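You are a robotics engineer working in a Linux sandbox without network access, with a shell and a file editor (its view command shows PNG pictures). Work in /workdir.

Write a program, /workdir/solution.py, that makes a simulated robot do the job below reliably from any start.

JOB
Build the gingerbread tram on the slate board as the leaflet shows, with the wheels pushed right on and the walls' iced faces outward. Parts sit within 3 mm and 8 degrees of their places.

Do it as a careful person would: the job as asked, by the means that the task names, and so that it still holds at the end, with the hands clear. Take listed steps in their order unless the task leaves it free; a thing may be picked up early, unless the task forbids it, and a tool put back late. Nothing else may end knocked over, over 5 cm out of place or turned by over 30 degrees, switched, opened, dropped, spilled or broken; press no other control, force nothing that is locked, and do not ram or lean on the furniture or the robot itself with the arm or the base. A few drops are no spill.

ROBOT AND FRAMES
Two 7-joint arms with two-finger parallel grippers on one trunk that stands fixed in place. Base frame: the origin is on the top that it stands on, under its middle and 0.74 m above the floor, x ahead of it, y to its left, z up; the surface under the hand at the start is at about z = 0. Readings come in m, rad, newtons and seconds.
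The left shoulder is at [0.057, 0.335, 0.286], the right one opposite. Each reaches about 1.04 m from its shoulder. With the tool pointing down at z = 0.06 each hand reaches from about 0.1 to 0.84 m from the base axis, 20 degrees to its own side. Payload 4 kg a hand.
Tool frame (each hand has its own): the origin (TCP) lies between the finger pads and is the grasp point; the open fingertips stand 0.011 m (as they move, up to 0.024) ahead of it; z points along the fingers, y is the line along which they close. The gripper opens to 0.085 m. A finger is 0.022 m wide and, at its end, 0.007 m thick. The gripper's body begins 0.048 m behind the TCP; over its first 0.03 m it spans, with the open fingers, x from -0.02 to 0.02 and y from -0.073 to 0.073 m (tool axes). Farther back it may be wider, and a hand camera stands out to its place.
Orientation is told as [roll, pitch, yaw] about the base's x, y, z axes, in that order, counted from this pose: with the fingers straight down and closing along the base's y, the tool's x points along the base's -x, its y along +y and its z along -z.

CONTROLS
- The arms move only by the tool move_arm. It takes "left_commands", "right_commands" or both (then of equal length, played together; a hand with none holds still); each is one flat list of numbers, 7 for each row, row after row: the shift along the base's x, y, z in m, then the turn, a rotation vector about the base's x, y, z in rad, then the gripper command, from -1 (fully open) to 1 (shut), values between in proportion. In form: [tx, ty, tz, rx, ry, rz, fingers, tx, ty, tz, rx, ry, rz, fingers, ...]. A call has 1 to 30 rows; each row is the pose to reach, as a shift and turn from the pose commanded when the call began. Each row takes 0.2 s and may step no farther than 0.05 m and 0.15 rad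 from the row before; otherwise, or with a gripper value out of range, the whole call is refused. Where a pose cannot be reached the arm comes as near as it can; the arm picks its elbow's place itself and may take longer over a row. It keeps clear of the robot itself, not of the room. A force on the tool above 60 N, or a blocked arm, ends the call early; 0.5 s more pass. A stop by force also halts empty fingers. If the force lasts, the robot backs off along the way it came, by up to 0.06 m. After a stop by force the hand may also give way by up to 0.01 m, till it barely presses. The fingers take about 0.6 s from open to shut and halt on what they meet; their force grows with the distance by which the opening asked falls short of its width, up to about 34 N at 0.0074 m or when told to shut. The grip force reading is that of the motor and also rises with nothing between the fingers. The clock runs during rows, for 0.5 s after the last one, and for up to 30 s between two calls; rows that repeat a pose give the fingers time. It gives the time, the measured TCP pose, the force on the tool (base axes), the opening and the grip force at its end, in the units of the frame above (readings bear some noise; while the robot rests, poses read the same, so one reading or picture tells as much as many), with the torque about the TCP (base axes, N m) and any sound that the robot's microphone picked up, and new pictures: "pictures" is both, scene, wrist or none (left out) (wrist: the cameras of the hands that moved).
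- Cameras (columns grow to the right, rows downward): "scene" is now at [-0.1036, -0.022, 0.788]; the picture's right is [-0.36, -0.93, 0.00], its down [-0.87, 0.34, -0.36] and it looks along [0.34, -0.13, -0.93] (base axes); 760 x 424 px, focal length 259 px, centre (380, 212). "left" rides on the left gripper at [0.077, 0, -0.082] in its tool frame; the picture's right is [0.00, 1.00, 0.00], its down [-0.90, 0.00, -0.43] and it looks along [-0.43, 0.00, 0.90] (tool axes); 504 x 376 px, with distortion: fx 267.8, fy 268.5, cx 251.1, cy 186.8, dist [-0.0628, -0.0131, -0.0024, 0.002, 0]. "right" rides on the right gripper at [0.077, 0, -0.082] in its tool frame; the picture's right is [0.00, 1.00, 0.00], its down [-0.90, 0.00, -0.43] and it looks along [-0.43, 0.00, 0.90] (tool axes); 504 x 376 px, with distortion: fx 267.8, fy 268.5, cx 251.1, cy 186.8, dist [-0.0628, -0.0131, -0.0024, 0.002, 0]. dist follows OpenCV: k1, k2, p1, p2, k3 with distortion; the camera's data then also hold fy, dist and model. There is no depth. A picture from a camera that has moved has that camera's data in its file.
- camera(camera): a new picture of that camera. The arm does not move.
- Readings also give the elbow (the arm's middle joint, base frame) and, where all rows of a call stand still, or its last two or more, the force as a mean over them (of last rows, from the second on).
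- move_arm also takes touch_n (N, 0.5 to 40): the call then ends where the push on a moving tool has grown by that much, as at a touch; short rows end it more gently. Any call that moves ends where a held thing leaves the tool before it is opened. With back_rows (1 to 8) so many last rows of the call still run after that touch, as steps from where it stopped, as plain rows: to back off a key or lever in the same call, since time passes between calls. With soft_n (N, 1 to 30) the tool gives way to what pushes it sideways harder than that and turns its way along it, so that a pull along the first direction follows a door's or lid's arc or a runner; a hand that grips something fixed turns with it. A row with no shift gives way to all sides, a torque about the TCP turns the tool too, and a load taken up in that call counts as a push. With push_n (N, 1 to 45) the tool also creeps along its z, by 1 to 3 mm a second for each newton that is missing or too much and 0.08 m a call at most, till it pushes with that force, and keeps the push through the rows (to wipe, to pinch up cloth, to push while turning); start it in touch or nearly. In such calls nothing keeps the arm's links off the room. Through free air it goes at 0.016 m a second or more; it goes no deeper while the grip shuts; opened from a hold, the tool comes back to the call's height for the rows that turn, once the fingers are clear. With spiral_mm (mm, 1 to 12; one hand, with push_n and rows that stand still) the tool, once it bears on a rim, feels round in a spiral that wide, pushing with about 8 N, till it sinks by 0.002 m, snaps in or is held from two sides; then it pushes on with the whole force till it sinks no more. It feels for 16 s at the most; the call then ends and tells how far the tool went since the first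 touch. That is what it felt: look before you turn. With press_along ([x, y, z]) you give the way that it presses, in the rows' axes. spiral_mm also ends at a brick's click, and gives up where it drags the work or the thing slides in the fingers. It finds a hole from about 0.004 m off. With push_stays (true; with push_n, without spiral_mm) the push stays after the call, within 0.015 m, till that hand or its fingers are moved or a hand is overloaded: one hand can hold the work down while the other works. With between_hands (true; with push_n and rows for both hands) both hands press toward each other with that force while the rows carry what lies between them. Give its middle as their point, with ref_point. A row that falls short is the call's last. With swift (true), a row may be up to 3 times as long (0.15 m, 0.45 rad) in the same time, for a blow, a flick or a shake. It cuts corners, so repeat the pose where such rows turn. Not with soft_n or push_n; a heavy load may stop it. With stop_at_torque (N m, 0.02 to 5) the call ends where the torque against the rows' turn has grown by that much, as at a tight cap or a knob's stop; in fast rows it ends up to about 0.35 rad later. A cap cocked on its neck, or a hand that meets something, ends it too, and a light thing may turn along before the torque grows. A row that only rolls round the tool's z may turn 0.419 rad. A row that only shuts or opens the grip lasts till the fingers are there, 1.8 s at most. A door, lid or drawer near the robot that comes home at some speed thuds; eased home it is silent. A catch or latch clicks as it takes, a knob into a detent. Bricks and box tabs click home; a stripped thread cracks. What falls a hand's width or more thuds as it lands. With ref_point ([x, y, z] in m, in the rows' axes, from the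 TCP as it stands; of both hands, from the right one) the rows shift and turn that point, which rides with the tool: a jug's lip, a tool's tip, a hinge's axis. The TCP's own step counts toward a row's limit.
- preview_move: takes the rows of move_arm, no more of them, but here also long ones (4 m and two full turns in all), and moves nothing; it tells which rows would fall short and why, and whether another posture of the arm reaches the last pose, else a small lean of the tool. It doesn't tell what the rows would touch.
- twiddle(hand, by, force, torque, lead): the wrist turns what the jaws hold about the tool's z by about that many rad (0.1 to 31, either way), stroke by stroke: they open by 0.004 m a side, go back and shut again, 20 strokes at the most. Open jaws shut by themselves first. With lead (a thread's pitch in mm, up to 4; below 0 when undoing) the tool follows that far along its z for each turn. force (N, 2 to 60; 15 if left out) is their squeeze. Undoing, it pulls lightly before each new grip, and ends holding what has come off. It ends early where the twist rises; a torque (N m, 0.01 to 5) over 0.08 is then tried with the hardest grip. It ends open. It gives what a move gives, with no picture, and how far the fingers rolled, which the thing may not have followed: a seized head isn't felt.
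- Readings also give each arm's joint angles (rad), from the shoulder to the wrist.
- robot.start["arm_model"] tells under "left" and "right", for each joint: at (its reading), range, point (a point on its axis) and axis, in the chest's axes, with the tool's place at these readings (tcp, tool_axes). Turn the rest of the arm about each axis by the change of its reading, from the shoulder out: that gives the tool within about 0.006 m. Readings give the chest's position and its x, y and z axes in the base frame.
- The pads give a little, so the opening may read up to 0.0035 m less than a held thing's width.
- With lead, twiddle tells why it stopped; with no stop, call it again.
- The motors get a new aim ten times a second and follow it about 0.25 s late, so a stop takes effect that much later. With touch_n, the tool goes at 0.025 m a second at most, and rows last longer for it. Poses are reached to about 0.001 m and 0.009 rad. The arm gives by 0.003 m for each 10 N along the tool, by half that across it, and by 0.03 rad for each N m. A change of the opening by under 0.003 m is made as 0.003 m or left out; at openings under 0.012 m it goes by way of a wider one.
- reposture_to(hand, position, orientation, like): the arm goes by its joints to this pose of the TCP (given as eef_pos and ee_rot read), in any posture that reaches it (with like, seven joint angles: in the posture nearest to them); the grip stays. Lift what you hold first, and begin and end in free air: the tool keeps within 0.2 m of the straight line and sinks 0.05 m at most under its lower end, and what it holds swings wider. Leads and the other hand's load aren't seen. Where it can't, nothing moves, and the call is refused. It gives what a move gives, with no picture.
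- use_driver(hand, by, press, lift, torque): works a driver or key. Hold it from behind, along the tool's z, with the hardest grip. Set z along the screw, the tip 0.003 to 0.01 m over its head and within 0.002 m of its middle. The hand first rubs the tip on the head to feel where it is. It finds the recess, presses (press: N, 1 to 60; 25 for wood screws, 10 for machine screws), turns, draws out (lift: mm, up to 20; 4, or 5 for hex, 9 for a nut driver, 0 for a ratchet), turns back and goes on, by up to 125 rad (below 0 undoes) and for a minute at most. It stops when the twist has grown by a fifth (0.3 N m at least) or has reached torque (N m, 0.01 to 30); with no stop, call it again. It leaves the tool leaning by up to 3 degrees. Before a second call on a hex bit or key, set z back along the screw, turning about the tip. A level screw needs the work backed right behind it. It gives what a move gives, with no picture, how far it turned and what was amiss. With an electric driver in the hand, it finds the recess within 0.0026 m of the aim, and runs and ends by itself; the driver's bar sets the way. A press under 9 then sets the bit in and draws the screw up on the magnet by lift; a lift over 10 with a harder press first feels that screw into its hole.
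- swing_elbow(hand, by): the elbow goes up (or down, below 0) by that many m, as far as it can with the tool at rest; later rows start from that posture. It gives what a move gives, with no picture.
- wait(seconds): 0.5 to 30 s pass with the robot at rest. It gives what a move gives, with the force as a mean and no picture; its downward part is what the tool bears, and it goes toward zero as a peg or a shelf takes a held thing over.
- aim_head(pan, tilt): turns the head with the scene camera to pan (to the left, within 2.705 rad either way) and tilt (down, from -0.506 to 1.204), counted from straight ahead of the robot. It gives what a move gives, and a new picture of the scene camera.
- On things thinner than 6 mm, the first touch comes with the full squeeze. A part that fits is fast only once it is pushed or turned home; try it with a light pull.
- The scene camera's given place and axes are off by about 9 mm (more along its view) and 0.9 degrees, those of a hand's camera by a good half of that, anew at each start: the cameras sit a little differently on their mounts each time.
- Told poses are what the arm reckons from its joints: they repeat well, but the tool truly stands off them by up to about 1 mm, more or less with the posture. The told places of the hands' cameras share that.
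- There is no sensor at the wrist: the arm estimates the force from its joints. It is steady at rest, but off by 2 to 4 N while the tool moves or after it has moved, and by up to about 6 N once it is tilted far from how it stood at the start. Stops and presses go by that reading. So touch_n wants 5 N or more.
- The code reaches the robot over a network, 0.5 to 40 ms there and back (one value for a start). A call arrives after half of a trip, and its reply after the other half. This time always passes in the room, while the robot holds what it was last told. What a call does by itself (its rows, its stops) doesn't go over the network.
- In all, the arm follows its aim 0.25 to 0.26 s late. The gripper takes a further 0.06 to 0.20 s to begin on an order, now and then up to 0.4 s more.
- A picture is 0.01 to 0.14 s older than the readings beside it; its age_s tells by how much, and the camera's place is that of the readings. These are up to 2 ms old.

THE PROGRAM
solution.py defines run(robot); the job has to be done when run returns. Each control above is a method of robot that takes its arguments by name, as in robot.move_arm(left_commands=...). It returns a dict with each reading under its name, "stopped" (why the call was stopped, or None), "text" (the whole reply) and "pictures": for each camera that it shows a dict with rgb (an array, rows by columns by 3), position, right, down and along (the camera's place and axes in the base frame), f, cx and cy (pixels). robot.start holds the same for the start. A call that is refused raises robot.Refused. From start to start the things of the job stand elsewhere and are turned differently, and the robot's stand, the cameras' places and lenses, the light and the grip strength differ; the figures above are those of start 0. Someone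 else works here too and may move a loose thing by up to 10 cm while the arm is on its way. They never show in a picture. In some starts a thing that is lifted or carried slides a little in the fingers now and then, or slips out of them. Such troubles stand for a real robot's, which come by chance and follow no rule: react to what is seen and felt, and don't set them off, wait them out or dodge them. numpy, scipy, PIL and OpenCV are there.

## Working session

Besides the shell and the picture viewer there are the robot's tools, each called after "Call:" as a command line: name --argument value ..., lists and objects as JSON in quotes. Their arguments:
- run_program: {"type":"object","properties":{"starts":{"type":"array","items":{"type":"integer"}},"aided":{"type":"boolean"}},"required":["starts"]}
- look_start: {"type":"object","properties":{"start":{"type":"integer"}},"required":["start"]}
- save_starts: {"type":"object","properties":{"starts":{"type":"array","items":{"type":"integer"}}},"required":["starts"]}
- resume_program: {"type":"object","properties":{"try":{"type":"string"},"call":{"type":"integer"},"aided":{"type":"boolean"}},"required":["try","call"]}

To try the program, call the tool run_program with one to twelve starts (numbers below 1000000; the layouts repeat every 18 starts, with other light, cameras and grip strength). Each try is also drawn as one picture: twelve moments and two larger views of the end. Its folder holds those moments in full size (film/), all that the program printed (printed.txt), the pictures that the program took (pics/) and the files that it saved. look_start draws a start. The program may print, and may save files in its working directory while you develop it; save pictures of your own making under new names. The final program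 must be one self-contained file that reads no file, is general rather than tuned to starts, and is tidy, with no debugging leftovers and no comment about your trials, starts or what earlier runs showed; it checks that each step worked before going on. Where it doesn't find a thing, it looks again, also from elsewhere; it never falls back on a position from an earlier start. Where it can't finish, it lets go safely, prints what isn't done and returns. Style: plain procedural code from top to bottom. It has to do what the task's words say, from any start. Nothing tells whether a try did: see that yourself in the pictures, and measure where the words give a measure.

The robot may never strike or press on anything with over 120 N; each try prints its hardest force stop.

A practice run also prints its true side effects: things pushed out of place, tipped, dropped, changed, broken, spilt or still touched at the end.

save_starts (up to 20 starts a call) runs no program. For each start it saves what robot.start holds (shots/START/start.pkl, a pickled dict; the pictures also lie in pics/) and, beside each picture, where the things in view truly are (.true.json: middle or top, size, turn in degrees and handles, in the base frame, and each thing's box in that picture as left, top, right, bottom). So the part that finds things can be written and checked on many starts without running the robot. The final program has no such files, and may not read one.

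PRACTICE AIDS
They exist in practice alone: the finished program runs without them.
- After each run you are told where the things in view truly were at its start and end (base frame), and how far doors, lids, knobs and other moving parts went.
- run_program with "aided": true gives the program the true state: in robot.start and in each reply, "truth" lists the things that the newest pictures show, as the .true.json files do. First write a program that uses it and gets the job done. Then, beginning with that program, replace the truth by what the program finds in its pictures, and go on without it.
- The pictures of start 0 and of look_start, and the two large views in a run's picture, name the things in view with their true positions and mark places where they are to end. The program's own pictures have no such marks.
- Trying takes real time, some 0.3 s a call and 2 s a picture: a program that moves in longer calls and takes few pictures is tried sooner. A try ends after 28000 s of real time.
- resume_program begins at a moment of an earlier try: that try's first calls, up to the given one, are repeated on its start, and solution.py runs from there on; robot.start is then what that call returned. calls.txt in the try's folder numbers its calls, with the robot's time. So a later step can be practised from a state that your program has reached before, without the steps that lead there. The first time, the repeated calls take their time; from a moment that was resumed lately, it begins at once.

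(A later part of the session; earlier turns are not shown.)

```bash
cd /workdir; cat dev/build.sh dev/final.sh; wc -l src/*; cat src/f_build.py
```

```text
#!/bin/bash
# dev/build.sh [extra files] : concatenates src + dev hooks into solution.py
cd /workdir; cat src/[a-z]_*.py dev/hooks.py "$@" > solution.py; python dev/names.py solution.py && wc -l solution.py
#!/bin/bash
# dev/final.sh OUT : the final program = src without the NOTE/SHOW lines
cd /workdir; cat src/[a-z]_*.py | grep -vE '^\s*(NOTE|SHOW)\(' > "$1"; python -c "import ast,sys; ast.parse(open('$1').read())" && python dev/names.py "$1" && wc -l "$1"
  276 src/a_geom.py
  110 src/b_parts.py
  236 src/c_see.py
  170 src/d_move.py
  375 src/e_world.py
  711 src/f_build.py
 1878 total


# ---------------------------------------------------------------- choosing a grip

# 'in': how far from home the part first touches the tram and where it has caught (mm), and the push that it needs (N).
# 'ends': how far its openings lie from its middle (mm).
# 'grip': the force with which to hold it (N). The signs and the roof are soft: a hard grip would narrow their slots.
# 'holds', best first: the point between the pads, the axis along which they close, the part's width there, how far the
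# fingertips may go beyond the point, and by how much they squeeze at first (mm).
KINDS = {
    'wheel': {'in': (15, 7, 11), 'ends': 0, 'grip': 12.5,
              'holds': [((0, 0, 0), 'x', 28, 7, 5), ((0, 0, 8), 'y', 11, 10, 5)]},
    'floor': {'in': (13, 7.5, 14), 'ends': 32, 'grip': 12.5,
              'holds': [*[((x, 0, 5), 'y', 54, 8, 5) for x in (0, 45, -45)], ((0, 20, 5), 'z', 10, 6, 5)]},
    'end wall': {'in': (14, 6, 12), 'ends': 0, 'grip': 12.5,
                 'holds': [((0, 0, 44), 'x', 74, 7, 5), ((0, 0, 56), 'y', 6, 9, 3), ((0, 0, 0), 'y', 6, 9, 3),
                           *[((s * 26, 0, 30), 'z', 60, 7, 5) for s in BOTH]]},
    'side wall': {'in': (60, 22, 12), 'ends': 70, 'grip': 12.5,
                  'holds': [*[((x, 0, z), 'y', 6, 14, 3) for z in (53, 7) for x in (0, 40, -40)],
                            *[((x, 0, 30), 'z', 60, 7, 5) for x in (20, -20, 58, -58)]]},
    'roof': {'in': (16, 8, 12), 'ends': 70, 'grip': 12.5,
             'holds': [((0, 0, 13), 'y', 30, 6, 2), *[((s * 45, 0, 3), 'y', 56, 8, 2.5) for s in BOTH],
                       ((0, 22, 3), 'z', 6, 6, 3)]},
    'sign': {'in': (10, 2, 11), 'ends': 0, 'grip': 8.5,
             'holds': [((0, 0, 9), axis, width, 8, 2.5) for axis, width in (('x', 34), ('y', 15), ('z', 18))]},
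    'pantograph': {'in': (13, 5, 11), 'ends': 0, 'grip': 12.5,
                   'holds': [((0, 0, 24), 'y', 6, 10, 3), ((0, 0, 19), 'slant', 39, 7, 3.5), ((0, 0, 19), 'x', 50, 7, 3.5),
                             ((0, 0, 12.5), 'z', 51, 7, 3.5), ((0, 0, -6), 'x', 16, 4, 2.5), ((0, 0, -5), 'y', 6, 12, 3)]}}
CLOSING = {'x': at(yaw=90), 'y': at(), 'z': at(roll=90), 'slant': at(pitch=39) @ at(yaw=90)}
ASIDES = (0, 8.3, -8.3, 11.5, -11.5)
OPEN_AIR = frame(1, 0, 1)
GRIP_STIFFNESS = 5.5 / MM
ATTEMPTS = 12
SETBACKS = 6

# Guesses at a slide in the fingers (mm down, degrees of swing), and shifts (mm) for a part that has missed its opening.
SLIDES = [(0, 0), (4, 0), (2, 7), (2, -7), (9, 0), (2, 15), (2, -15), (8, 10), (8, -10), (-5, 0), (0, 25), (0, -25)]
PECKS = [(0, 0), (0, 0), (1.2, 0), (-1.2, 0), (0, 1.1), (0, -1.1), (2.3, 0), (-2.3, 0)]

# The leaflet's steps: the part, its place on the board, and the parts that take it.
STEPS = [*[(f'wheel {k + 1}', at(x, y, 31.4, 0 if y > 0 else 180), ['board'])
           for k, (x, y) in enumerate(rectangle(64, 39.4))],
         ('floor', at(0, 0, 46), ['board']),
         ('end wall 1', at(70, 0, 56, -90), ['floor']), ('end wall 2', at(-70, 0, 56, 90), ['floor']),
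         ('side wall 1', at(0, 23, 56), ['end wall 1', 'end wall 2']),
         ('side wall 2', at(0, -23, 56, 180), ['end wall 1', 'end wall 2']),
         ('roof', at(0, 0, 116), ['end wall 1', 'end wall 2', 'side wall 1', 'side wall 2']),
         ('sign 1', at(70, 0, 122, -90), ['roof', 'end wall 1']), ('sign 2', at(-70, 0, 122, 90), ['roof', 'end wall 2']),
         ('pantograph', at(0, 0, 136), ['roof'])]
PLACE = {'board': np.eye(4), **{name: pose for name, pose, _ in STEPS}}
SUPPORTS = {name: supports for name, _, supports in STEPS}


def kind(name):
    return name.rstrip(' 1234')


def alike_turns(name):
    """The turns that leave the part as it looks."""
    if kind(name) == 'wheel':
        return [at(yaw=yaw, pitch=spin) for yaw in (0, 180) for spin in range(0, 360, 45)]
    return [np.eye(4)] if 'wall' in name else [np.eye(4), HALF_TURN]


def grips(name, hand):
    """Every way for the hand to hold the part. It is cheaper with the camera on the side of the outer face."""
    for (rank, (centre, axis, width, depth, squeeze)), (k, turn), lean, aside, flip in itertools.product(
            enumerate(KINDS[kind(name)]['holds']), enumerate(alike_turns(name)), range(0, 360, 15), ASIDES, (0, 180)):
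        hold = at(*centre) @ CLOSING[axis] @ at(pitch=lean) @ at(aside, yaw=flip) @ DOWN
        hold = behind(hold, fingertip_lead(width * MM) - depth * MM)
        for play in (16, 9):
            yield {'key': (hand, rank, k, lean, aside, flip), 'hand': hand, 'turn': turn, 'hold': hold, 'width': width * MM,
                   'depth': depth * MM, 'opening': min((width + play) * MM, FULLY_OPEN), 'closed': (width - squeeze) * MM,
                   'cost': 0.6 * (rank > 0) + 0.012 * aside ** 2 + 0.3 * (play < 16) + 0.8 * max(-hold[1, 0], 0)}


def cleared(name, grip, stations, obstacles=()):
    """The grip made just shallow enough to touch nothing but the part at each of these poses of it, and its cost then."""
    def gaps(back, openings, own):
        return (clearance(behind(pose @ grip['hold'], back), opening, [*bodies, (SOLID[name], pose @ own)])
                for opening in openings for pose in stations)

    def fits(back):
        return all(gap > 0.7 * MM for gap in gaps(back, (grip['opening'], grip['width'] + 2 * MM), np.eye(4)))

    back, bodies = grip['depth'], [*all_but([name]), *obstacles]
    if not fits(back):
        return dict(grip, cost=np.inf)
    for step in (8 * MM, 4 * MM, 2 * MM, 1 * MM, 0.5 * MM):
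        if back - step > -0.1 * MM and fits(back - step):
            back -= step
    hold = behind(grip['hold'], back)
    room = min(gaps(back + 4 * MM, [grip['opening']], NOWHERE))
    cost = grip['cost'] + 0.6 * (back / grip['depth']) ** 2 + 100 * max(4 * MM - room, 0)
    cost += 2 * sum(awkwardness(grip['hand'], pose @ hold) for pose in stations if pose[2, 3] < OPEN_AIR[2, 3] / 2)
    return dict(grip, hold=hold, cost=cost)


def by_cost(options, judge, limit):
    """The options from the cheapest up. The judge adds the cost that takes long to work out, once an option may be next."""
    queue = sorted((option['cost'], k, False, option) for k, option in enumerate(options))
    while queue and queue[0][0] < limit:
        _, k, judged, option = heapq.heappop(queue)
        if judged:
            yield option
        else:
            option = judge(option)
            heapq.heappush(queue, (option['cost'], k, True, option))


def choose_second_grip(name, first, held):
    """The other hand's best grip, fit for its place, on a part that is held at this pose in the first grip."""
    end = POSE['board'] @ PLACE[name]
    giving_hand = [(solid, OPEN_AIR) for solid in (gripper(first['width']), gripper(first['opening']), WRIST)]
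    options = [dict(grip, cost=grip['cost'] + 3 * tilt(end @ grip['hold']), final=True)
               for grip in grips(name, other(first['hand'])) if tilt(end @ grip['hold']) < 0.6]
    return next(by_cost(options, lambda grip: cleared(name, grip, [OPEN_AIR @ held @ grip['turn'], end], giving_hand), 4), None)


def choose_grip(name, tried):
    """The best hand and hold for the part as it lies: one that also reaches its place, or else one to pass it on from."""
    options, end = [], POSE['board'] @ PLACE[name]
    for grip in itertools.chain(*(grips(name, hand) for hand in HANDS)):
        start = POSE[name] @ grip['turn']
        leans = tilt(start @ grip['hold']), tilt(end @ grip['hold'])
        cost = grip['cost'] + 1.5 * leans[0] + 0.5 * abs(start[1, 3] - SIDE[grip['hand']] * 0.3)
        cost += sum(0.3 * (key == grip['key']) + 0.2 * (key[0] == grip['hand']) for key in tried)
        if leans[0] < 0.9:
            options.append(dict(grip, cost=cost + 2.5, final=False))
        if leans[0] < 0.9 and leans[1] < 0.6:
            options.append(dict(grip, cost=cost + 1.5 * leans[1], final=True))
    for grip in by_cost(options, lambda grip: cleared(name, grip, [POSE[name] @ grip['turn'], end][:1 + grip['final']]), 9):
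        if grip['final'] or choose_second_grip(name, grip, inv(grip['turn'] @ grip['hold'])):
            NOTE('grip', name, grip['key'], grip['cost'], grip['final'], grip['hold'][:3, 3] / MM)
            return grip
    return None


# ---------------------------------------------------------------- taking a part

def lose(name):
    CARRIER.pop(name, None)
    POSE[name] = NOWHERE


def close_on(name, grip, pose):
    """Brings the open fingers round the part, which is at this pose, and closes them gently."""
    hand, goal, force = grip['hand'], pose @ grip['hold'], KINDS[kind(name)]['grip']
    move(hand, goal, step=0.005, touch_n=10)
    if norm((tool(hand) - goal)[:3, 3]) > 3 * MM:
        raise Trouble(f'the fingers have met something on their way to the {name}')
    width = set_fingers(hand, grip['closed'])
    NOTE('width', width / MM, NOW[hand + '_finger_force'], NOW[hand + '_ft_force'])
    for _ in range(3):
        if NOW[hand + '_finger_force'] > force - 2:
            break
        firmer = OPENING[hand] - (force - NOW[hand + '_finger_force']) / GRIP_STIFFNESS
        set_fingers(hand, width + 3 * MM)
        width = set_fingers(hand, firmer)
        NOTE('firmer', width / MM, NOW[hand + '_finger_force'])
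    if not holding(hand) or width > grip['width'] + 2 * MM:
        raise Trouble(f'the fingers have missed the {name}')
    POSE[name], CARRIER[name] = inv(tool(hand)) @ pose, hand


def measure(name, hand, hold, hover):
    """Finds the part anew from beside and above it, as someone may have moved it or its holder."""
    names, planned = group(name), POSE[name] @ hold
    aside = 0.06 * np.sign(planned[:3, 1] @ POSE[name][:3, 1] + 0.5)
    travel(hand, lookouts(hand, planned, 0.08, (aside, -aside))[0], planned)
    views = [look(hand)]
    found = spot(views[0], names, POSE[names[0]], 0.13)
    if found is None:
        SHOW(name + ' unseen', views)
        put(names, NOWHERE)
        raise Trouble(f'the {names[0]} is not where it was seen')
    put(names, found['pose'])
    change = way_between(planned, POSE[name] @ hold)
    if norm(change[:3]) > 10 * MM or norm(change[3:]) > 0.15:
        raise Trouble(f'the {names[0]} has been moved')
    turned = POSE[name] @ HALF_TURN
    if 'wall holder' in names[0] and favour(views, [(SOLID[name], turned)], [(SOLID[name], POSE[name])], all_but([name])) > 0.5:
        POSE[name] = turned
        raise Trouble(f'the {name} has its iced face the other way')

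    go(hand, behind(POSE[name] @ hold, max(hover, 0.07)), behind(POSE[name] @ hold, hover))
    views.append(look(hand))
    if fit(views[1:], names, ON_TABLE)['share'] < 0.4:
        SHOW(name + ' gone', views)
        raise Trouble(f'the {names[0]} has been moved')
    put(names, fit(views, names, ON_TABLE)['pose'])
    found = fit(views, [name], SEATED)
    NOTE('part', name, as_six(inv(POSE[name]) @ found['pose']) / MM, found['share'], found['count'], 'z', POSE[names[0]][2, 3] / MM)
    if found['share'] < 0.5:
        SHOW(name + ' unclear', views)
        lose(name)
        raise Trouble(f'the {name} is not as expected')
    POSE[name] = found['pose']
    SHOW(name + ' pick', views)


def pick(name, grip, just_seen):
    """Takes the part and lifts it. One that has just been seen from all round needs only a glance."""
    hand, hold = grip['hand'], grip['turn'] @ grip['hold']
    hover = fingertip_lead(grip['opening']) + 8 * MM - corners([(SOLID[name], inv(hold))])[:, 2].min()
    OPENING[hand] = grip['opening']
    if just_seen:
        travel(hand, behind(POSE[name] @ hold, max(hover, 0.07)), POSE[name] @ hold)
        go(hand, behind(POSE[name] @ hold, hover))
        found = fit([look(hand)], [name], SEATED, (6, 3, 2))
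        NOTE('glance', name, as_six(inv(POSE[name]) @ found['pose']) / MM, found['share'], found['count'])
        if found['share'] > 0.6:
            POSE[name] = found['pose']
    else:
        measure(name, hand, hold, hover)
    grip['from'], grip['holder'] = POSE[name] @ grip['turn'], CARRIER.get(name)
    go(hand, behind(POSE[name] @ hold, hover))
    close_on(name, grip, grip['from'])
    go(hand, above(AIM[hand], 0.025), step=0.004)


def release(hand):
    """Opens the fingers a little and draws them back from whatever they held."""
    for name in load_of(hand):
        POSE[name] = tool(hand) @ POSE[name] if holding(hand) else NOWHERE
        del CARRIER[name]
    set_fingers(hand, max(NOW[hand + '_grip_width'] + 9 * MM, 15 * MM))
    move(hand, behind(AIM[hand], 0.05), step=0.015)


def meetings(name, giver, grip):
    """Poses high over the table in which the giver can hold the part out and the other hand can take this grip, best first."""
    def judge(option):
        poses = (giver, option['give']), (grip['hand'], option['take'])
        if min(clearance(pose, FULLY_OPEN, all_but([]), load_of(hand)) for hand, pose in poses) < 0.01:
            return dict(option, cost=np.inf)
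        strain = sum(posture(hand, behind(pose, back))[1] for hand, pose in poses for back in (0, 0.12))
        return dict(option, cost=option['cost'] + strain)

    options = []
    for heading, lean, spin in itertools.product((60, 90, 120), (55, 80), range(0, 360, 45)):
        give = frame(0.38, 0, 0.29) @ at(yaw=SIDE[giver] * heading) @ at(pitch=lean) @ at(yaw=spin) @ DOWN
        take = give @ POSE[name] @ grip['turn'] @ grip['hold']
        options.append({'give': give, 'take': take, 'cost': tilt(take)})
    return by_cost(options, judge, 6)


def hand_over(name, old):
    """Passes the part to the other hand, in a grip that suits its place. Gives that grip."""
    giver, taker = old['hand'], other(old['hand'])
    go(giver, raised(AIM[giver], TRAVEL_HEIGHT))
    follow(name, giver, [look(giver)])
    grip = choose_second_grip(name, old, POSE[name])
    for meeting in itertools.islice(meetings(name, giver, grip), 8) if grip else ():
        give, take = meeting['give'], meeting['take']
        NOTE('second grip', grip['key'], grip['cost'], meeting['cost'])
        OPENING[taker] = grip['opening']
        try:
            travel(giver, behind(give, 0.12), give)
            swing(taker, behind(take, 0.12))
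            preview(taker, take)
            break
        except Refusal as refusal:
            print(f'No handing over there: {refusal}')
    else:
        raise Trouble(f'the other hand has no way to take the {name}')

    go(giver, give)
    go(taker, behind(take, 0.05))
< truncated lines 284-404 >
...----------------------------------------------- setting a part in

def way_out(name):
    """The direction in which the part would come off the tram."""
    return POSE['board'][:3, :3] @ PLACE[name][:3, 1 if kind(name) == 'wheel' else 2]


def to_do():
    return [name for name, _, _ in STEPS if CARRIER.get(name) != 'board']


def covered(name):
    """Whether a later part sits on or over this one, and so holds and hides it."""
    return any(name in SUPPORTS[part] or (kind(name), part) == ('wheel', 'floor') for part in load_of('board'))


def note_gaps(views):
    """Strikes off, from the top down, the parts that were set in but are no longer in their places."""
    for name, _, _ in STEPS[::-1]:
        if name not in to_do() and not covered(name) and favour(views, [(SOLID[name], POSE[name])], [], all_but([name])) < 0.3:
            print(f'The {name} has come off.')
            NOTE('GONE', name)
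            SHOW(name + ' off', views)
            lose(name)


def look_at_place(name, hand, clear):
    """Carries the part over the tram and takes pictures from both sides of its place."""
    tram = group('board')
    for _ in range(3):
        if lost('board'):
            find('board', [])
        board = POSE['board']
        home = board @ PLACE[name] @ inv(POSE[name])
        poses = lookouts(hand, shifted(home, way_out(name) * clear), 0.05, (0.085, -0.085))
        travel(hand, *poses, home)
        views = [look(hand)]
        follow(name, hand, views)
        found = spot(views[0], tram, board, 0.13)
        put(tram, found['pose'] if found else NOWHERE)
        if norm(corners([(BOARD, board)]) - corners([(BOARD, POSE['board'])])).max() < 15 * MM:
            for pose in poses[1:]:
                go(hand, pose)
                views.append(look(hand))
            put(tram, fit(views, tram, ON_TABLE)['pose'])
            return [set_right(view, fit([view], tram, SLIGHTLY, (2, 2))['pose']) for view in views]
        SHOW(name + ' no board', views)
    raise Trouble('the board does not stay in sight')


def judge_place(name, views):
    """Where the part belongs, judged by the parts that take it."""
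    supports = SUPPORTS[name]
    near = fit(views, supports, [0.5 * MM] * 3 + [0.004, 0.004, 0.008], (2, 2))
    NOTE('place', POSE['board'][:3, 3] / MM, as_six(inv(POSE[supports[0]]) @ near['pose']) / MM, near['share'], near['count'])
    return near['pose'] @ inv(PLACE[supports[0]]) @ PLACE[name]


def look_closely(name, hand, earlier):
    """Measures the tram and the part in the fingers anew. Gives the part's place, or None if either is unclear."""
    view, before = look(hand), POSE['board']
    found = fit([view], group('board'), SHOVED, (12, 6, 3, 2))
    if found['share'] < 0.5:
        SHOW(name + ' lost tram', [view])
        return None
    put(group('board'), found['pose'])
    earlier[:] = [set_right(old, before) for old in earlier]
    views = [view] + (look_across(hand) if thin(hand) or KINDS[kind(name)]['ends'] or name == 'pantograph' else [])
    clear = follow(name, hand, views)
    SHOW(name + ' place', views)
    return judge_place(name, earlier + [view]) if clear else None


def line_up(hand, goal, tip, out):
    """The arm stops anywhere within its dead band, so it comes in anew till the part's tip is right over its place."""
    for k in range(5):
        off = place(goal, tip) - place(tool(hand), tip)
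        if k and norm(np.cross(off, out)) < (0.22 + 0.05 * k) * MM:
            break
        aim = shifted(goal, place(goal, tip) - goal[:3, 3] - tool(hand)[:3, :3] @ tip) if k else goal
        go(hand, shifted(aim, (2 * out + 1.5 * np.array([np.cos(2.4 * k), np.sin(2.4 * k), 0]) + UP) * MM), aim)


def at_distance(hand, home, out, distance):
    """The commanded pose, moved along the way out till it is so far from home."""
    return shifted(AIM[hand], out * (distance - (AIM[hand] - home)[:3, 3] @ out))


def push(hand, home, out, distance, force):
    """Pushes gently along the way in till the part is so far from home, or bears. Gives the distance that is left."""
    move(hand, at_distance(hand, home, out, distance), step=0.001, touch_n=force)
    NOTE('pushed', POSE['board'][:3, :3].T @ (tool(hand) - home)[:3, 3] / MM, NOW[hand + '_ft_force'])
    return (tool(hand) - home)[:3, 3] @ out


def has_caught(name, pose, goal):
    """Whether the part, at this pose, has entered at both its ends and stands straight."""
    ends = np.outer(BOTH, [KINDS[kind(name)]['ends'] * MM, 0, 0])
    off, out = place(pose, ends) - place(goal, ends), way_out(name)
    NOTE('caught', name, off @ out / MM, norm(np.cross(off, out)) / MM, norm(way_between(goal, pose)[3:]))
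    return (max(off @ out) < (KINDS[kind(name)]['in'][1] + 3.7) * MM and norm(np.cross(off, out)).max() < 4 * MM
            and norm(way_between(goal, pose)[3:]) < 0.12)


def insert(name, hand):
    """Starts the part into its opening, makes sure by sight that it has caught, and pushes it home."""
    touch, catch, force = np.multiply(KINDS[kind(name)]['in'], (MM, MM, 1))
    earlier = look_at_place(name, hand, touch + 5 * MM)
    note_gaps(earlier)
    if to_do()[0] != name:
        raise Trouble(f'the {to_do()[0]} has to go on first')
    entry = above(shifted(judge_place(name, earlier) @ inv(POSE[name]), way_out(name) * (touch + 4 * MM)), 4 * MM)
    go(hand, above(entry, 0.03), entry)
    for along, across in PECKS:
        goal = look_closely(name, hand, earlier)
        if goal is None:
            raise Trouble(f'the {name} and its place are not both to be seen')
        home, out = goal @ inv(POSE[name]), way_out(name)
        NOTE('finger room', clearance(home, NOW[hand + '_grip_width'], all_but([])) / MM)
        if clearance(home, NOW[hand + '_grip_width'], all_but([])) < -3 * MM:
            raise Trouble(f'the {name} has shifted so far in the fingers that they are in its way')
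        home = shifted(home, (along * np.cross(out, home[:3, 1]) + across * home[:3, 1]) * MM)
        tip = place(POSE[name], [0, 0, 0 if kind(name) == 'wheel' else SOLID[name]['low'][2]])
        line_up(hand, shifted(home, out * (touch + 3 * MM)), tip, out)
        push(hand, home, out, catch, 9)
        goal = look_closely(name, hand, earlier)
        if goal is not None and has_caught(name, tool(hand) @ POSE[name], goal):
            if push(hand, goal @ inv(POSE[name]), out, -2.5 * MM, force) < 4 * MM:
                return
        go(hand, at_distance(hand, home, out, touch + 6 * MM), step=0.004)
    raise Trouble(f'the {name} does not go in')


def off_place(name, pose, goal):
    """How far the part at this pose stands proud, and how far astray it is otherwise; a turn of 7 degrees counts as 3 mm."""
    way = min((way_between(goal, pose @ turn) for turn in alike_turns(name)), key=lambda way: norm(way[3:]))
    return way[:3] @ way_out(name), max(norm(np.cross(way[:3], way_out(name))), 0.025 * norm(way[3:]))


def check(name, hand):
    """Measures by sight how far off its place the part is: infinitely far, if it isn't seen there."""
    park(other(hand))
    tram, views = group('board'), []
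    for pose in lookouts(hand, AIM[hand], 0.03, (0.07, -0.07)):
        go(hand, pose)
        views.append(look(hand))
    found = fit(views, tram, ON_TABLE)
    if found['share'] < 0.5:
        put(tram, NOWHERE)
        return np.inf
    put(tram, found['pose'])
    views = [set_right(view, fit([view], tram, SLIGHTLY, (2, 2))['pose']) for view in views]
    goal = judge_place(name, views)
    spread = [0.7 * MM, 3 * MM, 0.7 * MM] if kind(name) == 'wheel' else [0.7 * MM, 0.7 * MM, 3 * MM]
    found = fit(views, [name], spread + [0.03] * 3, (8, 4, 2), goal)
    there = found['share'] > 0.3 and shows(views, [name], found['pose'])
    NOTE('CHECK', name, as_six(inv(goal) @ found['pose']) / MM, found['share'], found['count'], there)
    SHOW(name + ' check', views)
    if not there:
        return np.inf
    POSE[name] = found['pose']
    note_gaps(views)
    return max(off_place(name, found['pose'], goal))


def press(name):
    """Pushes a part that stands proud home with the fingertips, as pulling it off could take others along. Gives the hand."""
    def cost(option):
        hand, pose = option
        camera_inside = pose[:3, 0] @ end[:3, 1] < 0
        return awkwardness(hand, pose) + 0.3 * camera_inside + 9 * (clearance(pose, opening, all_but([name])) < 0)

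    touch, _, force = np.multiply(KINDS[kind(name)]['in'], (MM, MM, 1))
    opening, end = 12 * MM, POSE['board'] @ PLACE[name]
    tips = at(0, 15.6, -4.6, roll=-25) if kind(name) == 'wheel' else frame(z=SOLID[name]['high'][2])
    poses = [end @ tips @ at(yaw=yaw) @ behind(DOWN, fingertip_lead(opening)) for yaw in (90, -90)]
    hand, pose = min(itertools.product(HANDS, poses), key=cost)
    start = shifted(pose, way_out(name) * (touch + 8 * MM))
    OPENING[hand] = opening
    travel(hand, start, pose)
    move(hand, shifted(pose, way_out(name) * -2.5 * MM), step=0.001, touch_n=force)
    NOTE('PRESS', name, hand, (tool(hand) - pose)[:3, 3] @ way_out(name) / MM, NOW[hand + '_ft_force'])
    go(hand, start, raised(start, pose[2, 3] + 0.06), step=0.01)
    set_fingers(hand, 0.05)
    return hand


def is_home(name):
    """Whether a part that had to be searched for sits in its place after all, or does so once it is pressed."""
    proud, astray = off_place(name, POSE[name], POSE['board'] @ PLACE[name])
    NOTE('is home', name, proud / MM, astray / MM)
    if max(abs(proud), astray) < 2 * MM:
        return True
    return astray < 3 * MM and -3 * MM < proud < (KINDS[kind(name)]['in'][0] - 1) * MM and check(name, press(name)) < 3 * MM


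# ---------------------------------------------------------------- the job

def free_spots(name, hand, pose):
    """Poses like this one for the part that the hand holds, on the bare table and with room all round, best first."""
    def judge(option):
        return dict(option, cost=option['cost'] + awkwardness(hand, option['pose'] @ inv(POSE[name])))

    box = corners([(SOLID[name], pose)])
    lying = frame(*-box[:, :2].mean(0), -box[:, 2].min()) @ pose
    taken = KDTree(edge_points([*all_but([]), (ROBOT_POSTS, np.eye(4))])[:, :2])
    options = [{'pose': frame(x, y, 0, yaw) @ lying, 'cost': norm([x - 0.3, y - SIDE[hand] * 0.15])}
               for x, y in itertools.product(np.arange(0.1, 0.5, 0.03), np.arange(-0.5, 0.5, 0.03))
               if taken.query((x, y))[0] > norm(np.ptp(box[:, :2], axis=0)) / 2 + 0.05 for yaw in np.radians(range(0, 360, 90))]
    return (option['pose'] for option in by_cost(options, judge, 1.5))


def put_back(name, grip):
    """Sets the part down where it was taken or, if the arm cannot get there as it holds the part, on a free spot."""
    hand = grip['hand']
    for pose in itertools.chain([grip['from']], itertools.islice(free_spots(name, hand, grip['from']), 6)):
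        goal = pose @ inv(POSE[name])
        try:
            travel(hand, above(goal, 0.03), goal)
            break
        except Refusal as refusal:
            print(f'No setting down there: {refusal}')
    else:
        raise Trouble(f'there is nowhere to set the {name} down')
    move(hand, above(goal, -2 * MM), step=0.002, touch_n=8)
    release(hand)
    if pose is grip['from'] and grip.get('holder') and not lost(name):
        POSE[name], CARRIER[name] = pose, grip['holder']


def locate(name, near):
    """Finds the board and the part again if they are lost. True if the part had to be searched for on its own."""
    if lost('board'):
        find('board', [])
    if lost(name) and name in CARRIER:
        find(CARRIER[name], [])
    if not lost(name):
        return False
    find_fallen(name, near)
    if kind(name) == 'wheel':
        POSE[name] = POSE[name] @ frame(pitch=np.arctan2(POSE[name][2, 0], POSE[name][2, 2]))
    return True


def build(name):
    """Sets one part in, and begins again from whatever state a mishap leaves. False if an earlier step has come undone."""
    grip, tried, pushed, misses, searches, near = None, [], [], 0, 0, POSE['board'][:3, 3]
    for _ in range(ATTEMPTS):
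        try:
            if grip and not (load_of(grip['hand']) and holding(grip['hand'])):
                release(grip['hand'])
            elif grip and (tried.count(grip['key']) % 2 == 0 or to_do()[0] != name):
                put_back(name, grip)
            if to_do()[0] != name:
                return False
            if CARRIER.get(name) not in HANDS:
                grip, misses = None, misses + 1
                just_seen = locate(name, near)
                near = POSE[name][:3, 3]
                if just_seen and is_home(name):
                    return True
                grip = choose_grip(name, tried)
                if not grip:
                    push_clear(name, pushed)
                    raise Trouble(f'the {name} was hemmed in')
                pick(name, grip, just_seen)
                misses = 0
            if not grip['final']:
                grip = hand_over(name, grip)
            insert(name, grip['hand'])
            release(grip['hand'])
            fault = check(name, grip['hand'])
            if 2 * MM < fault < np.inf:
                fault = check(name, press(name))
            if fault < 3 * MM:
                return True
            lose(name)
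            raise Trouble(f'the {name} does not sit in its place')
        except Trouble as trouble:
            print(f'Trouble with the {name}: {trouble}')
            NOTE('TROUBLE', name, trouble)
            searches += isinstance(trouble, Unseen)
            if searches == 2:
                break
            if grip:
                SHOW(name + ' trouble', [look(grip['hand'])])
                tried.append(grip['key'])
                near = tool(grip['hand'])[:3, 3]
            if misses and misses % 3 == 0 and CARRIER.get(name) not in HANDS:
                lose(name)
            elif not grip:
                put(group(name), NOWHERE)
    if CARRIER.get(name) in HANDS:
        put_back(name, grip)
    raise Trouble(f'the {name} could not be set in')


def finish():
    """Takes the hands out of the way and tells what is left to do."""
    for hand in HANDS:
        try:
            if load_of(hand):
                move(hand, above(AIM[hand], -AIM[hand][2, 3]), step=0.015, touch_n=8)
                release(hand)
            park(hand)
        except Trouble as trouble:
            print(f'The {hand} hand stays where it is: {trouble}')
    print('Not done: ' + ', '.join(to_do()) if to_do() else 'The tram is built.')


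def run(robot):
    NOW.update(robot.start, robot=robot)
    AIM.update({hand: tool(hand) for hand in HANDS})
    try:
        survey()
        for _ in range(len(STEPS) + SETBACKS):
            name = next(iter(to_do()), None)
            if name and build(name):
                POSE[name], CARRIER[name] = POSE['board'] @ PLACE[name], 'board'
    except Trouble as trouble:
        print(f'Stopping: {trouble}')
    finish()
```

```bash
cd /workdir; cat dev/guard.py dev/hooks.py dev/rep.sh
```

```text
# ---- dev guard: stop a try that takes too long
_callg = call
def call(control, **k):
    if _N[0] > MAXCALLS: raise SystemExit('dev guard: too many calls')
    return _callg(control, **k)
MAXCALLS = 1300


# ---- dev hooks
import time, pickle
np.set_printoptions(precision=2, suppress=True, linewidth=200)
def as_six(pose): return np.r_[pose[:3, 3], Rotation.from_matrix(pose[:3, :3]).as_rotvec()]
_T0 = time.time(); _N = [0]
def NOTE(*a):
    print('[%d %.0f/%.0f]' % (_N[0], NOW.get('clock', 0), time.time() - _T0), *[('%.3f' % x if isinstance(x, float) else x) for x in a], flush=True, file=open('log.txt', 'a'))
_call = call
def call(control, **k):
    _N[0] += 1
    try:
        r = _call(control, **k)
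    except Refusal as e:
        NOTE('REFUSED', control, k.get('hand'), np.array(k.get('position', [])) / MM, np.array(k.get('like', [])), 'from', NOW.get(str(k.get('hand')) + '_joint angles'), str(e)[:300]); raise
    if r and ('limit' in r or 'block' in r): NOTE('FORCE', control, r[:80], [(tool(h)[:3, 3] / MM, NOW[h + '_ft_force']) for h in HANDS])
    return r
_mv = make_view
def make_view(picture, mount):
    v = _mv(picture, mount); v['raw'] = picture['rgb']; v['n'] = _N[0]
    h = min(HANDS, key=lambda h: norm(tool(h)[:3, 3] - v['told'][:3, 3])); v['hand'] = h; v['width'] = NOW[h + '_grip_width']; v['tools'] = {k: (tool(k), NOW[k + '_grip_width']) for k in HANDS}
    return v
def overlay(v, bodies, sc=2):
    im = cv2.resize(v['raw'][:, :, ::-1].copy(), None, fx=sc, fy=sc, interpolation=cv2.INTER_CUBIC)
    eye = v['camera'][:3, 3]
    for solid, pose in bodies:
        pts = place(pose, solid['edges'][::2, 0]); px = project(v, pts); ok = within(v, px)
        if not ok.any(): continue
        pts, px = pts[ok], px[ok]
        d = cast([*bodies, *[b for b in v['hidden'] if b[0]['prisms'][0]['paint'] == PAINTS.index('finger')]], eye, pts - eye)[0]
        for x, y in ((px + 0.5) * sc - 0.5)[(1 - d) * norm(pts - eye) < 0.0006]: im[int(round(y)):int(round(y)) + 1 + (sc > 3), int(round(x)):int(round(x)) + 1 + (sc > 3)] = (255, 255, 0)
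    return im[::-1, ::-1]
def SHOW(label, views):
    if not views: return
    ims = [cv2.resize(overlay(v, all_but([]) + [(SOLID[n], tool(CARRIER[n]) @ POSE[n]) for n in POSE if CARRIER.get(n) in HANDS]), (1008, 752)) for v in views]
    cv2.imwrite('s%03d_%s.jpg' % (_N[0], label.replace(' ', '_')), np.hstack(ims), [cv2.IMWRITE_JPEG_QUALITY, 92])
    names = {id(s): n for n, s in SOLID.items()}
    pickle.dump({'views': [{k: x for k, x in v.items() if k not in ('rgb', 'shares', 'hidden', 'fingers')} for v in views], 'POSE': dict(POSE), 'CARRIER': dict(CARRIER), 'MOUNT': dict(MOUNT), 'OPENING': dict(OPENING),
                 'NOW': {k: x for k, x in NOW.items() if k not in ('robot', 'pictures')}}, open('s%03d_%s.pkl' % (_N[0], label.replace(' ', '_')), 'wb'))
def restore(robot, f):
    d = pickle.load(open('/workdir/runs/' + f, 'rb'))
    NOW.update(d['NOW']); NOW.update(robot.start, robot=robot); POSE.update(d['POSE']); CARRIER.update(d['CARRIER']); MOUNT.update(d['MOUNT'])
    for h in HANDS: OPENING[h] = 0 if load_of(h) else NOW[h + '_grip_width']
    OPENING.update(d.get('OPENING', {})); AIM.update({h: tool(h) for h in HANDS})
    return d
#!/bin/bash
# dev/rep.sh NNN : short report of a batch
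for d in /workdir/runs/$1_start${2:-*}; do echo "== $(basename $d) $(tail -1 $d/printed.txt | cut -c1-100)"; grep -E "TROUBLE|DROP|fallen|second grip|drag|PRESS|is home|glance" $d/log.txt | sed -E 's/ +/ /g; s/ [0-9]+\/[0-9]+\]/]/; s/(\[\([^)]*\), \([^)]*\), \([^)]*\), \([^)]*\)), [^]]*\]/\1]/' | sed -E "s/ \[\(.*//" | cut -c1-170 | head -${3:-30}; done
```

```bash
cd /workdir; sed -n 280,410p src/f_build.py
```

```text
    return grip


def thin(hand):
    """Whether the hand holds a part by its faces, so that its own camera sees only a narrow side."""
    return NOW[hand + '_grip_width'] < 20 * MM


def look_across(hand):
    """A picture of the hand's load over the tram, taken from the side by the other hand, if it can get there."""
    watcher, centre = other(hand), tool(hand)
    if norm((tool(watcher) - centre)[:3, 3]) > 0.3:
        options = []
        for yaw in -SIDE[watcher] * np.radians(range(40, 141, 20)):
            pose = raised(frame(*centre[:3, 3], yaw) @ frame(-0.16, 0, 0.12, pitch=-0.35) @ DOWN, TRAVEL_HEIGHT)
            if clearance(pose, FULLY_OPEN, all_but([])) > 0.01:
                options.append((posture(watcher, pose)[1] + 2 * abs(pose[:3, 1] @ centre[:3, 1]) ** 2, pose))
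        for _, pose in sorted(options, key=lambda option: option[0])[:3]:
            OPENING[watcher] = FULLY_OPEN
            try:
                swing(watcher, pose)
                break
            except Trouble as trouble:
                print(f'No picture from there: {trouble}')
        else:
            return []
    view = look(watcher)
    found = fit([view], group('board'), ON_TABLE, (6, 3, 2, 2))
    NOTE('across', as_six(inv(POSE['board']) @ found['pose']) / MM, found['share'], found['count'])
    return [set_right(view, found['pose'])] if found['share'] > 0.5 else []


def follow(name, hand, views):
    """Fits the part's pose in the fingers, where it may have slid or swung between the pads. False if it can't be made out."""
    if not holding(hand):
        raise Trouble(f'the {name} has slipped out of the fingers')
    pads = behind(views[0]['tool'], 8 * MM - fingertip_lead(NOW[hand + '_grip_width']))
    part, others = [(SOLID[name], inv(pads) @ views[0]['tool'] @ POSE[name])], all_but([])
    bare = [dict(view, hidden=[body for body in view['hidden'] if body[0] is not SOLID[name]]) for view in views]
    best = steady = refine(bare, part, pads, PINCHED, others, (4, 2, 2))
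    edge_on = thin(hand) and len(views) == 1
    for k, (depth, pitch) in enumerate([] if edge_on else SLIDES):
        if best['share'] > (0.9 if k < 4 else 0.65):
            break
        slid = refine(bare, part, pads @ at(z=depth, pitch=pitch), SLIDING, others, (9, 4, 2, 2))
        if (merit(slid) > max(1.15 * merit(steady), merit(best)) and slid['share'] > 0.5
                and favour(bare, moved(part, slid['pose']), moved(part, steady['pose']), others) > 0.5):
            best = slid
    NOTE('held' if best is steady else 'SLID', name, as_six(inv(pads) @ best['pose']) / MM, best['share'], best['count'], steady['share'], len(views))
    POSE[name] = inv(views[0]['tool']) @ best['pose'] @ part[0][1]
    return edge_on or best['share'] > 0.45 or best['share'] > 0.3 and favour(bare, moved(part, best['pose']), [], others) > 0.7


def pushes(name):
    """Level pushes on the part's sides that nothing blocks, first those that leave the most room around it."""
    def room(way):
        return np.minimum(obstacles.query((points + way)[:, :2])[0], 0.02).mean()

    def judge(option):
        deepest = min(least_gap(points + k * option['way'], np.zeros(len(points)), others) for k in (0.3, 0.65, 1))
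        return option if deepest > resting - 2 * MM else dict(option, cost=np.inf)

    others, (points, _, areas) = all_but([name]), skin(SOLID[name])
    points, sideways = place(POSE[name], points), areas @ POSE[name][:3, :3].T / norm(areas)[:, None] * (1, 1, 0)
    edges = edge_points(others)
    obstacles = KDTree(edges[edges[:, 2] > points[:, 2].min() + 4 * MM, :2])
    resting, options = least_gap(points, np.zeros(len(points)), others), []
    flanks = {(*(point // 0.012), *side.round(1)): (point, side) for point, side in zip(points, sideways) if norm(side) > 0.6}
    for (point, side), length, slant in itertools.product(flanks.values(), (0.025, 0.05, 0.085), (0, 35, -35)):
        way = place(at(yaw=slant), -length * side / norm(side))
        lever = abs(np.cross(point - points.mean(0), way)[2]) / length
        if np.all(np.abs(place(inv(POSE['table']), point + way)[:2]) < TABLE_SIZE / 2 * MM - 0.1):
            options.append({'point': point, 'way': way, 'cost': 0.012 * length + 0.1 * lever + 0.002 * bool(slant) - room(way)})
    return by_cost(options, judge, 0.01 - room(0))


def push_clear(name, pushed):
    """Pushes a fallen part away from whatever hems it in, with the shut fingers, and not where it was pushed before."""
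    def judge(option):
        pose = option['pose']
        if (any(clearance(behind(pose, back), 0, all_but([])) < 1 * MM for back in (0, 0.015, 0.04))
                or any(clearance(shifted(pose, k * way), 0, all_but([name])) < 1 * MM for k in (0.4, 0.8, 1.2))):
            return dict(option, cost=np.inf)
        return dict(option, cost=option['cost'] + sum(awkwardness(option['hand'], p) for p in (pose, shifted(pose, way))))

    untried = (option for option in pushes(name) if all(norm(option['point'] - old) > 0.015 for old in pushed))
    for option in itertools.islice(untried, 100):
        point, way = option['point'], option['way']
        tips = frame(*point, np.arctan2(way[1], way[0])) @ at(-18, 0, -1)
        leans = [(-3, 0, 0), (0, 0, 0), (3, 0, 0), (4, -20, 0), (4, 0, 20), (4, 0, -20), (6, 0, 35), (6, 0, -35)]
        options = [{'hand': hand, 'pose': tips @ at(z=z, pitch=pitch, roll=roll) @ at(yaw=yaw) @ behind(DOWN, fingertip_lead(0)),
                    'cost': z / 10 + 0.2 * (yaw % 180 == 0) + 0.5 * abs(point[1] - SIDE[hand] * 0.3)}
                   for hand, (z, pitch, roll), yaw in itertools.product(HANDS, leans, range(0, 360, 90))]
        best = next(by_cost(options, judge, 2.5), None)
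        if best:
            break
    else:
        raise Trouble(f'there is no way to get at the {name}')
    hand, pose = best['hand'], best['pose']
    pushed.append(point)
    NOTE('drag', name, hand, best['cost'], place(inv(POSE[name]), point) / MM, way / MM, tilt(pose))
    OPENING[hand] = 0
    travel(hand, behind(pose, 0.1), pose, shifted(pose, way))
    set_fingers(hand, 0)
    if not move(hand, pose, step=0.005, touch_n=8):
        move(hand, shifted(pose, way * (1 + 9 * MM / norm(way))), step=0.004, touch_n=10)
    NOTE('dragged', (tool(hand) - pose)[:3, 3] / MM, NOW[hand + '_ft_force'], NOW['stopped'])
    move(hand, behind(shifted(AIM[hand], -3 * MM * way / norm(way)), 0.05), step=0.01)


# ---------------------------------------------------------------- setting a part in

def way_out(name):
    """The direction in which the part would come off the tram."""
    return POSE['board'][:3, :3] @ PLACE[name][:3, 1 if kind(name) == 'wheel' else 2]


def to_do():
    return [name for name, _, _ in STEPS if CARRIER.get(name) != 'board']


def covered(name):
    """Whether a later part sits on or over this one, and so holds and hides it."""
    return any(name in SUPPORTS[part] or (kind(name), part) == ('wheel', 'floor') for part in load_of('board'))


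def note_gaps(views):
    """Strikes off, from the top down, the parts that were set in but are no longer in their places."""
    for name, _, _ in STEPS[::-1]:
        if name not in to_do() and not covered(name) and favour(views, [(SOLID[name], POSE[name])], [], all_but([name])) < 0.3:
            print(f'The {name} has come off.')
```

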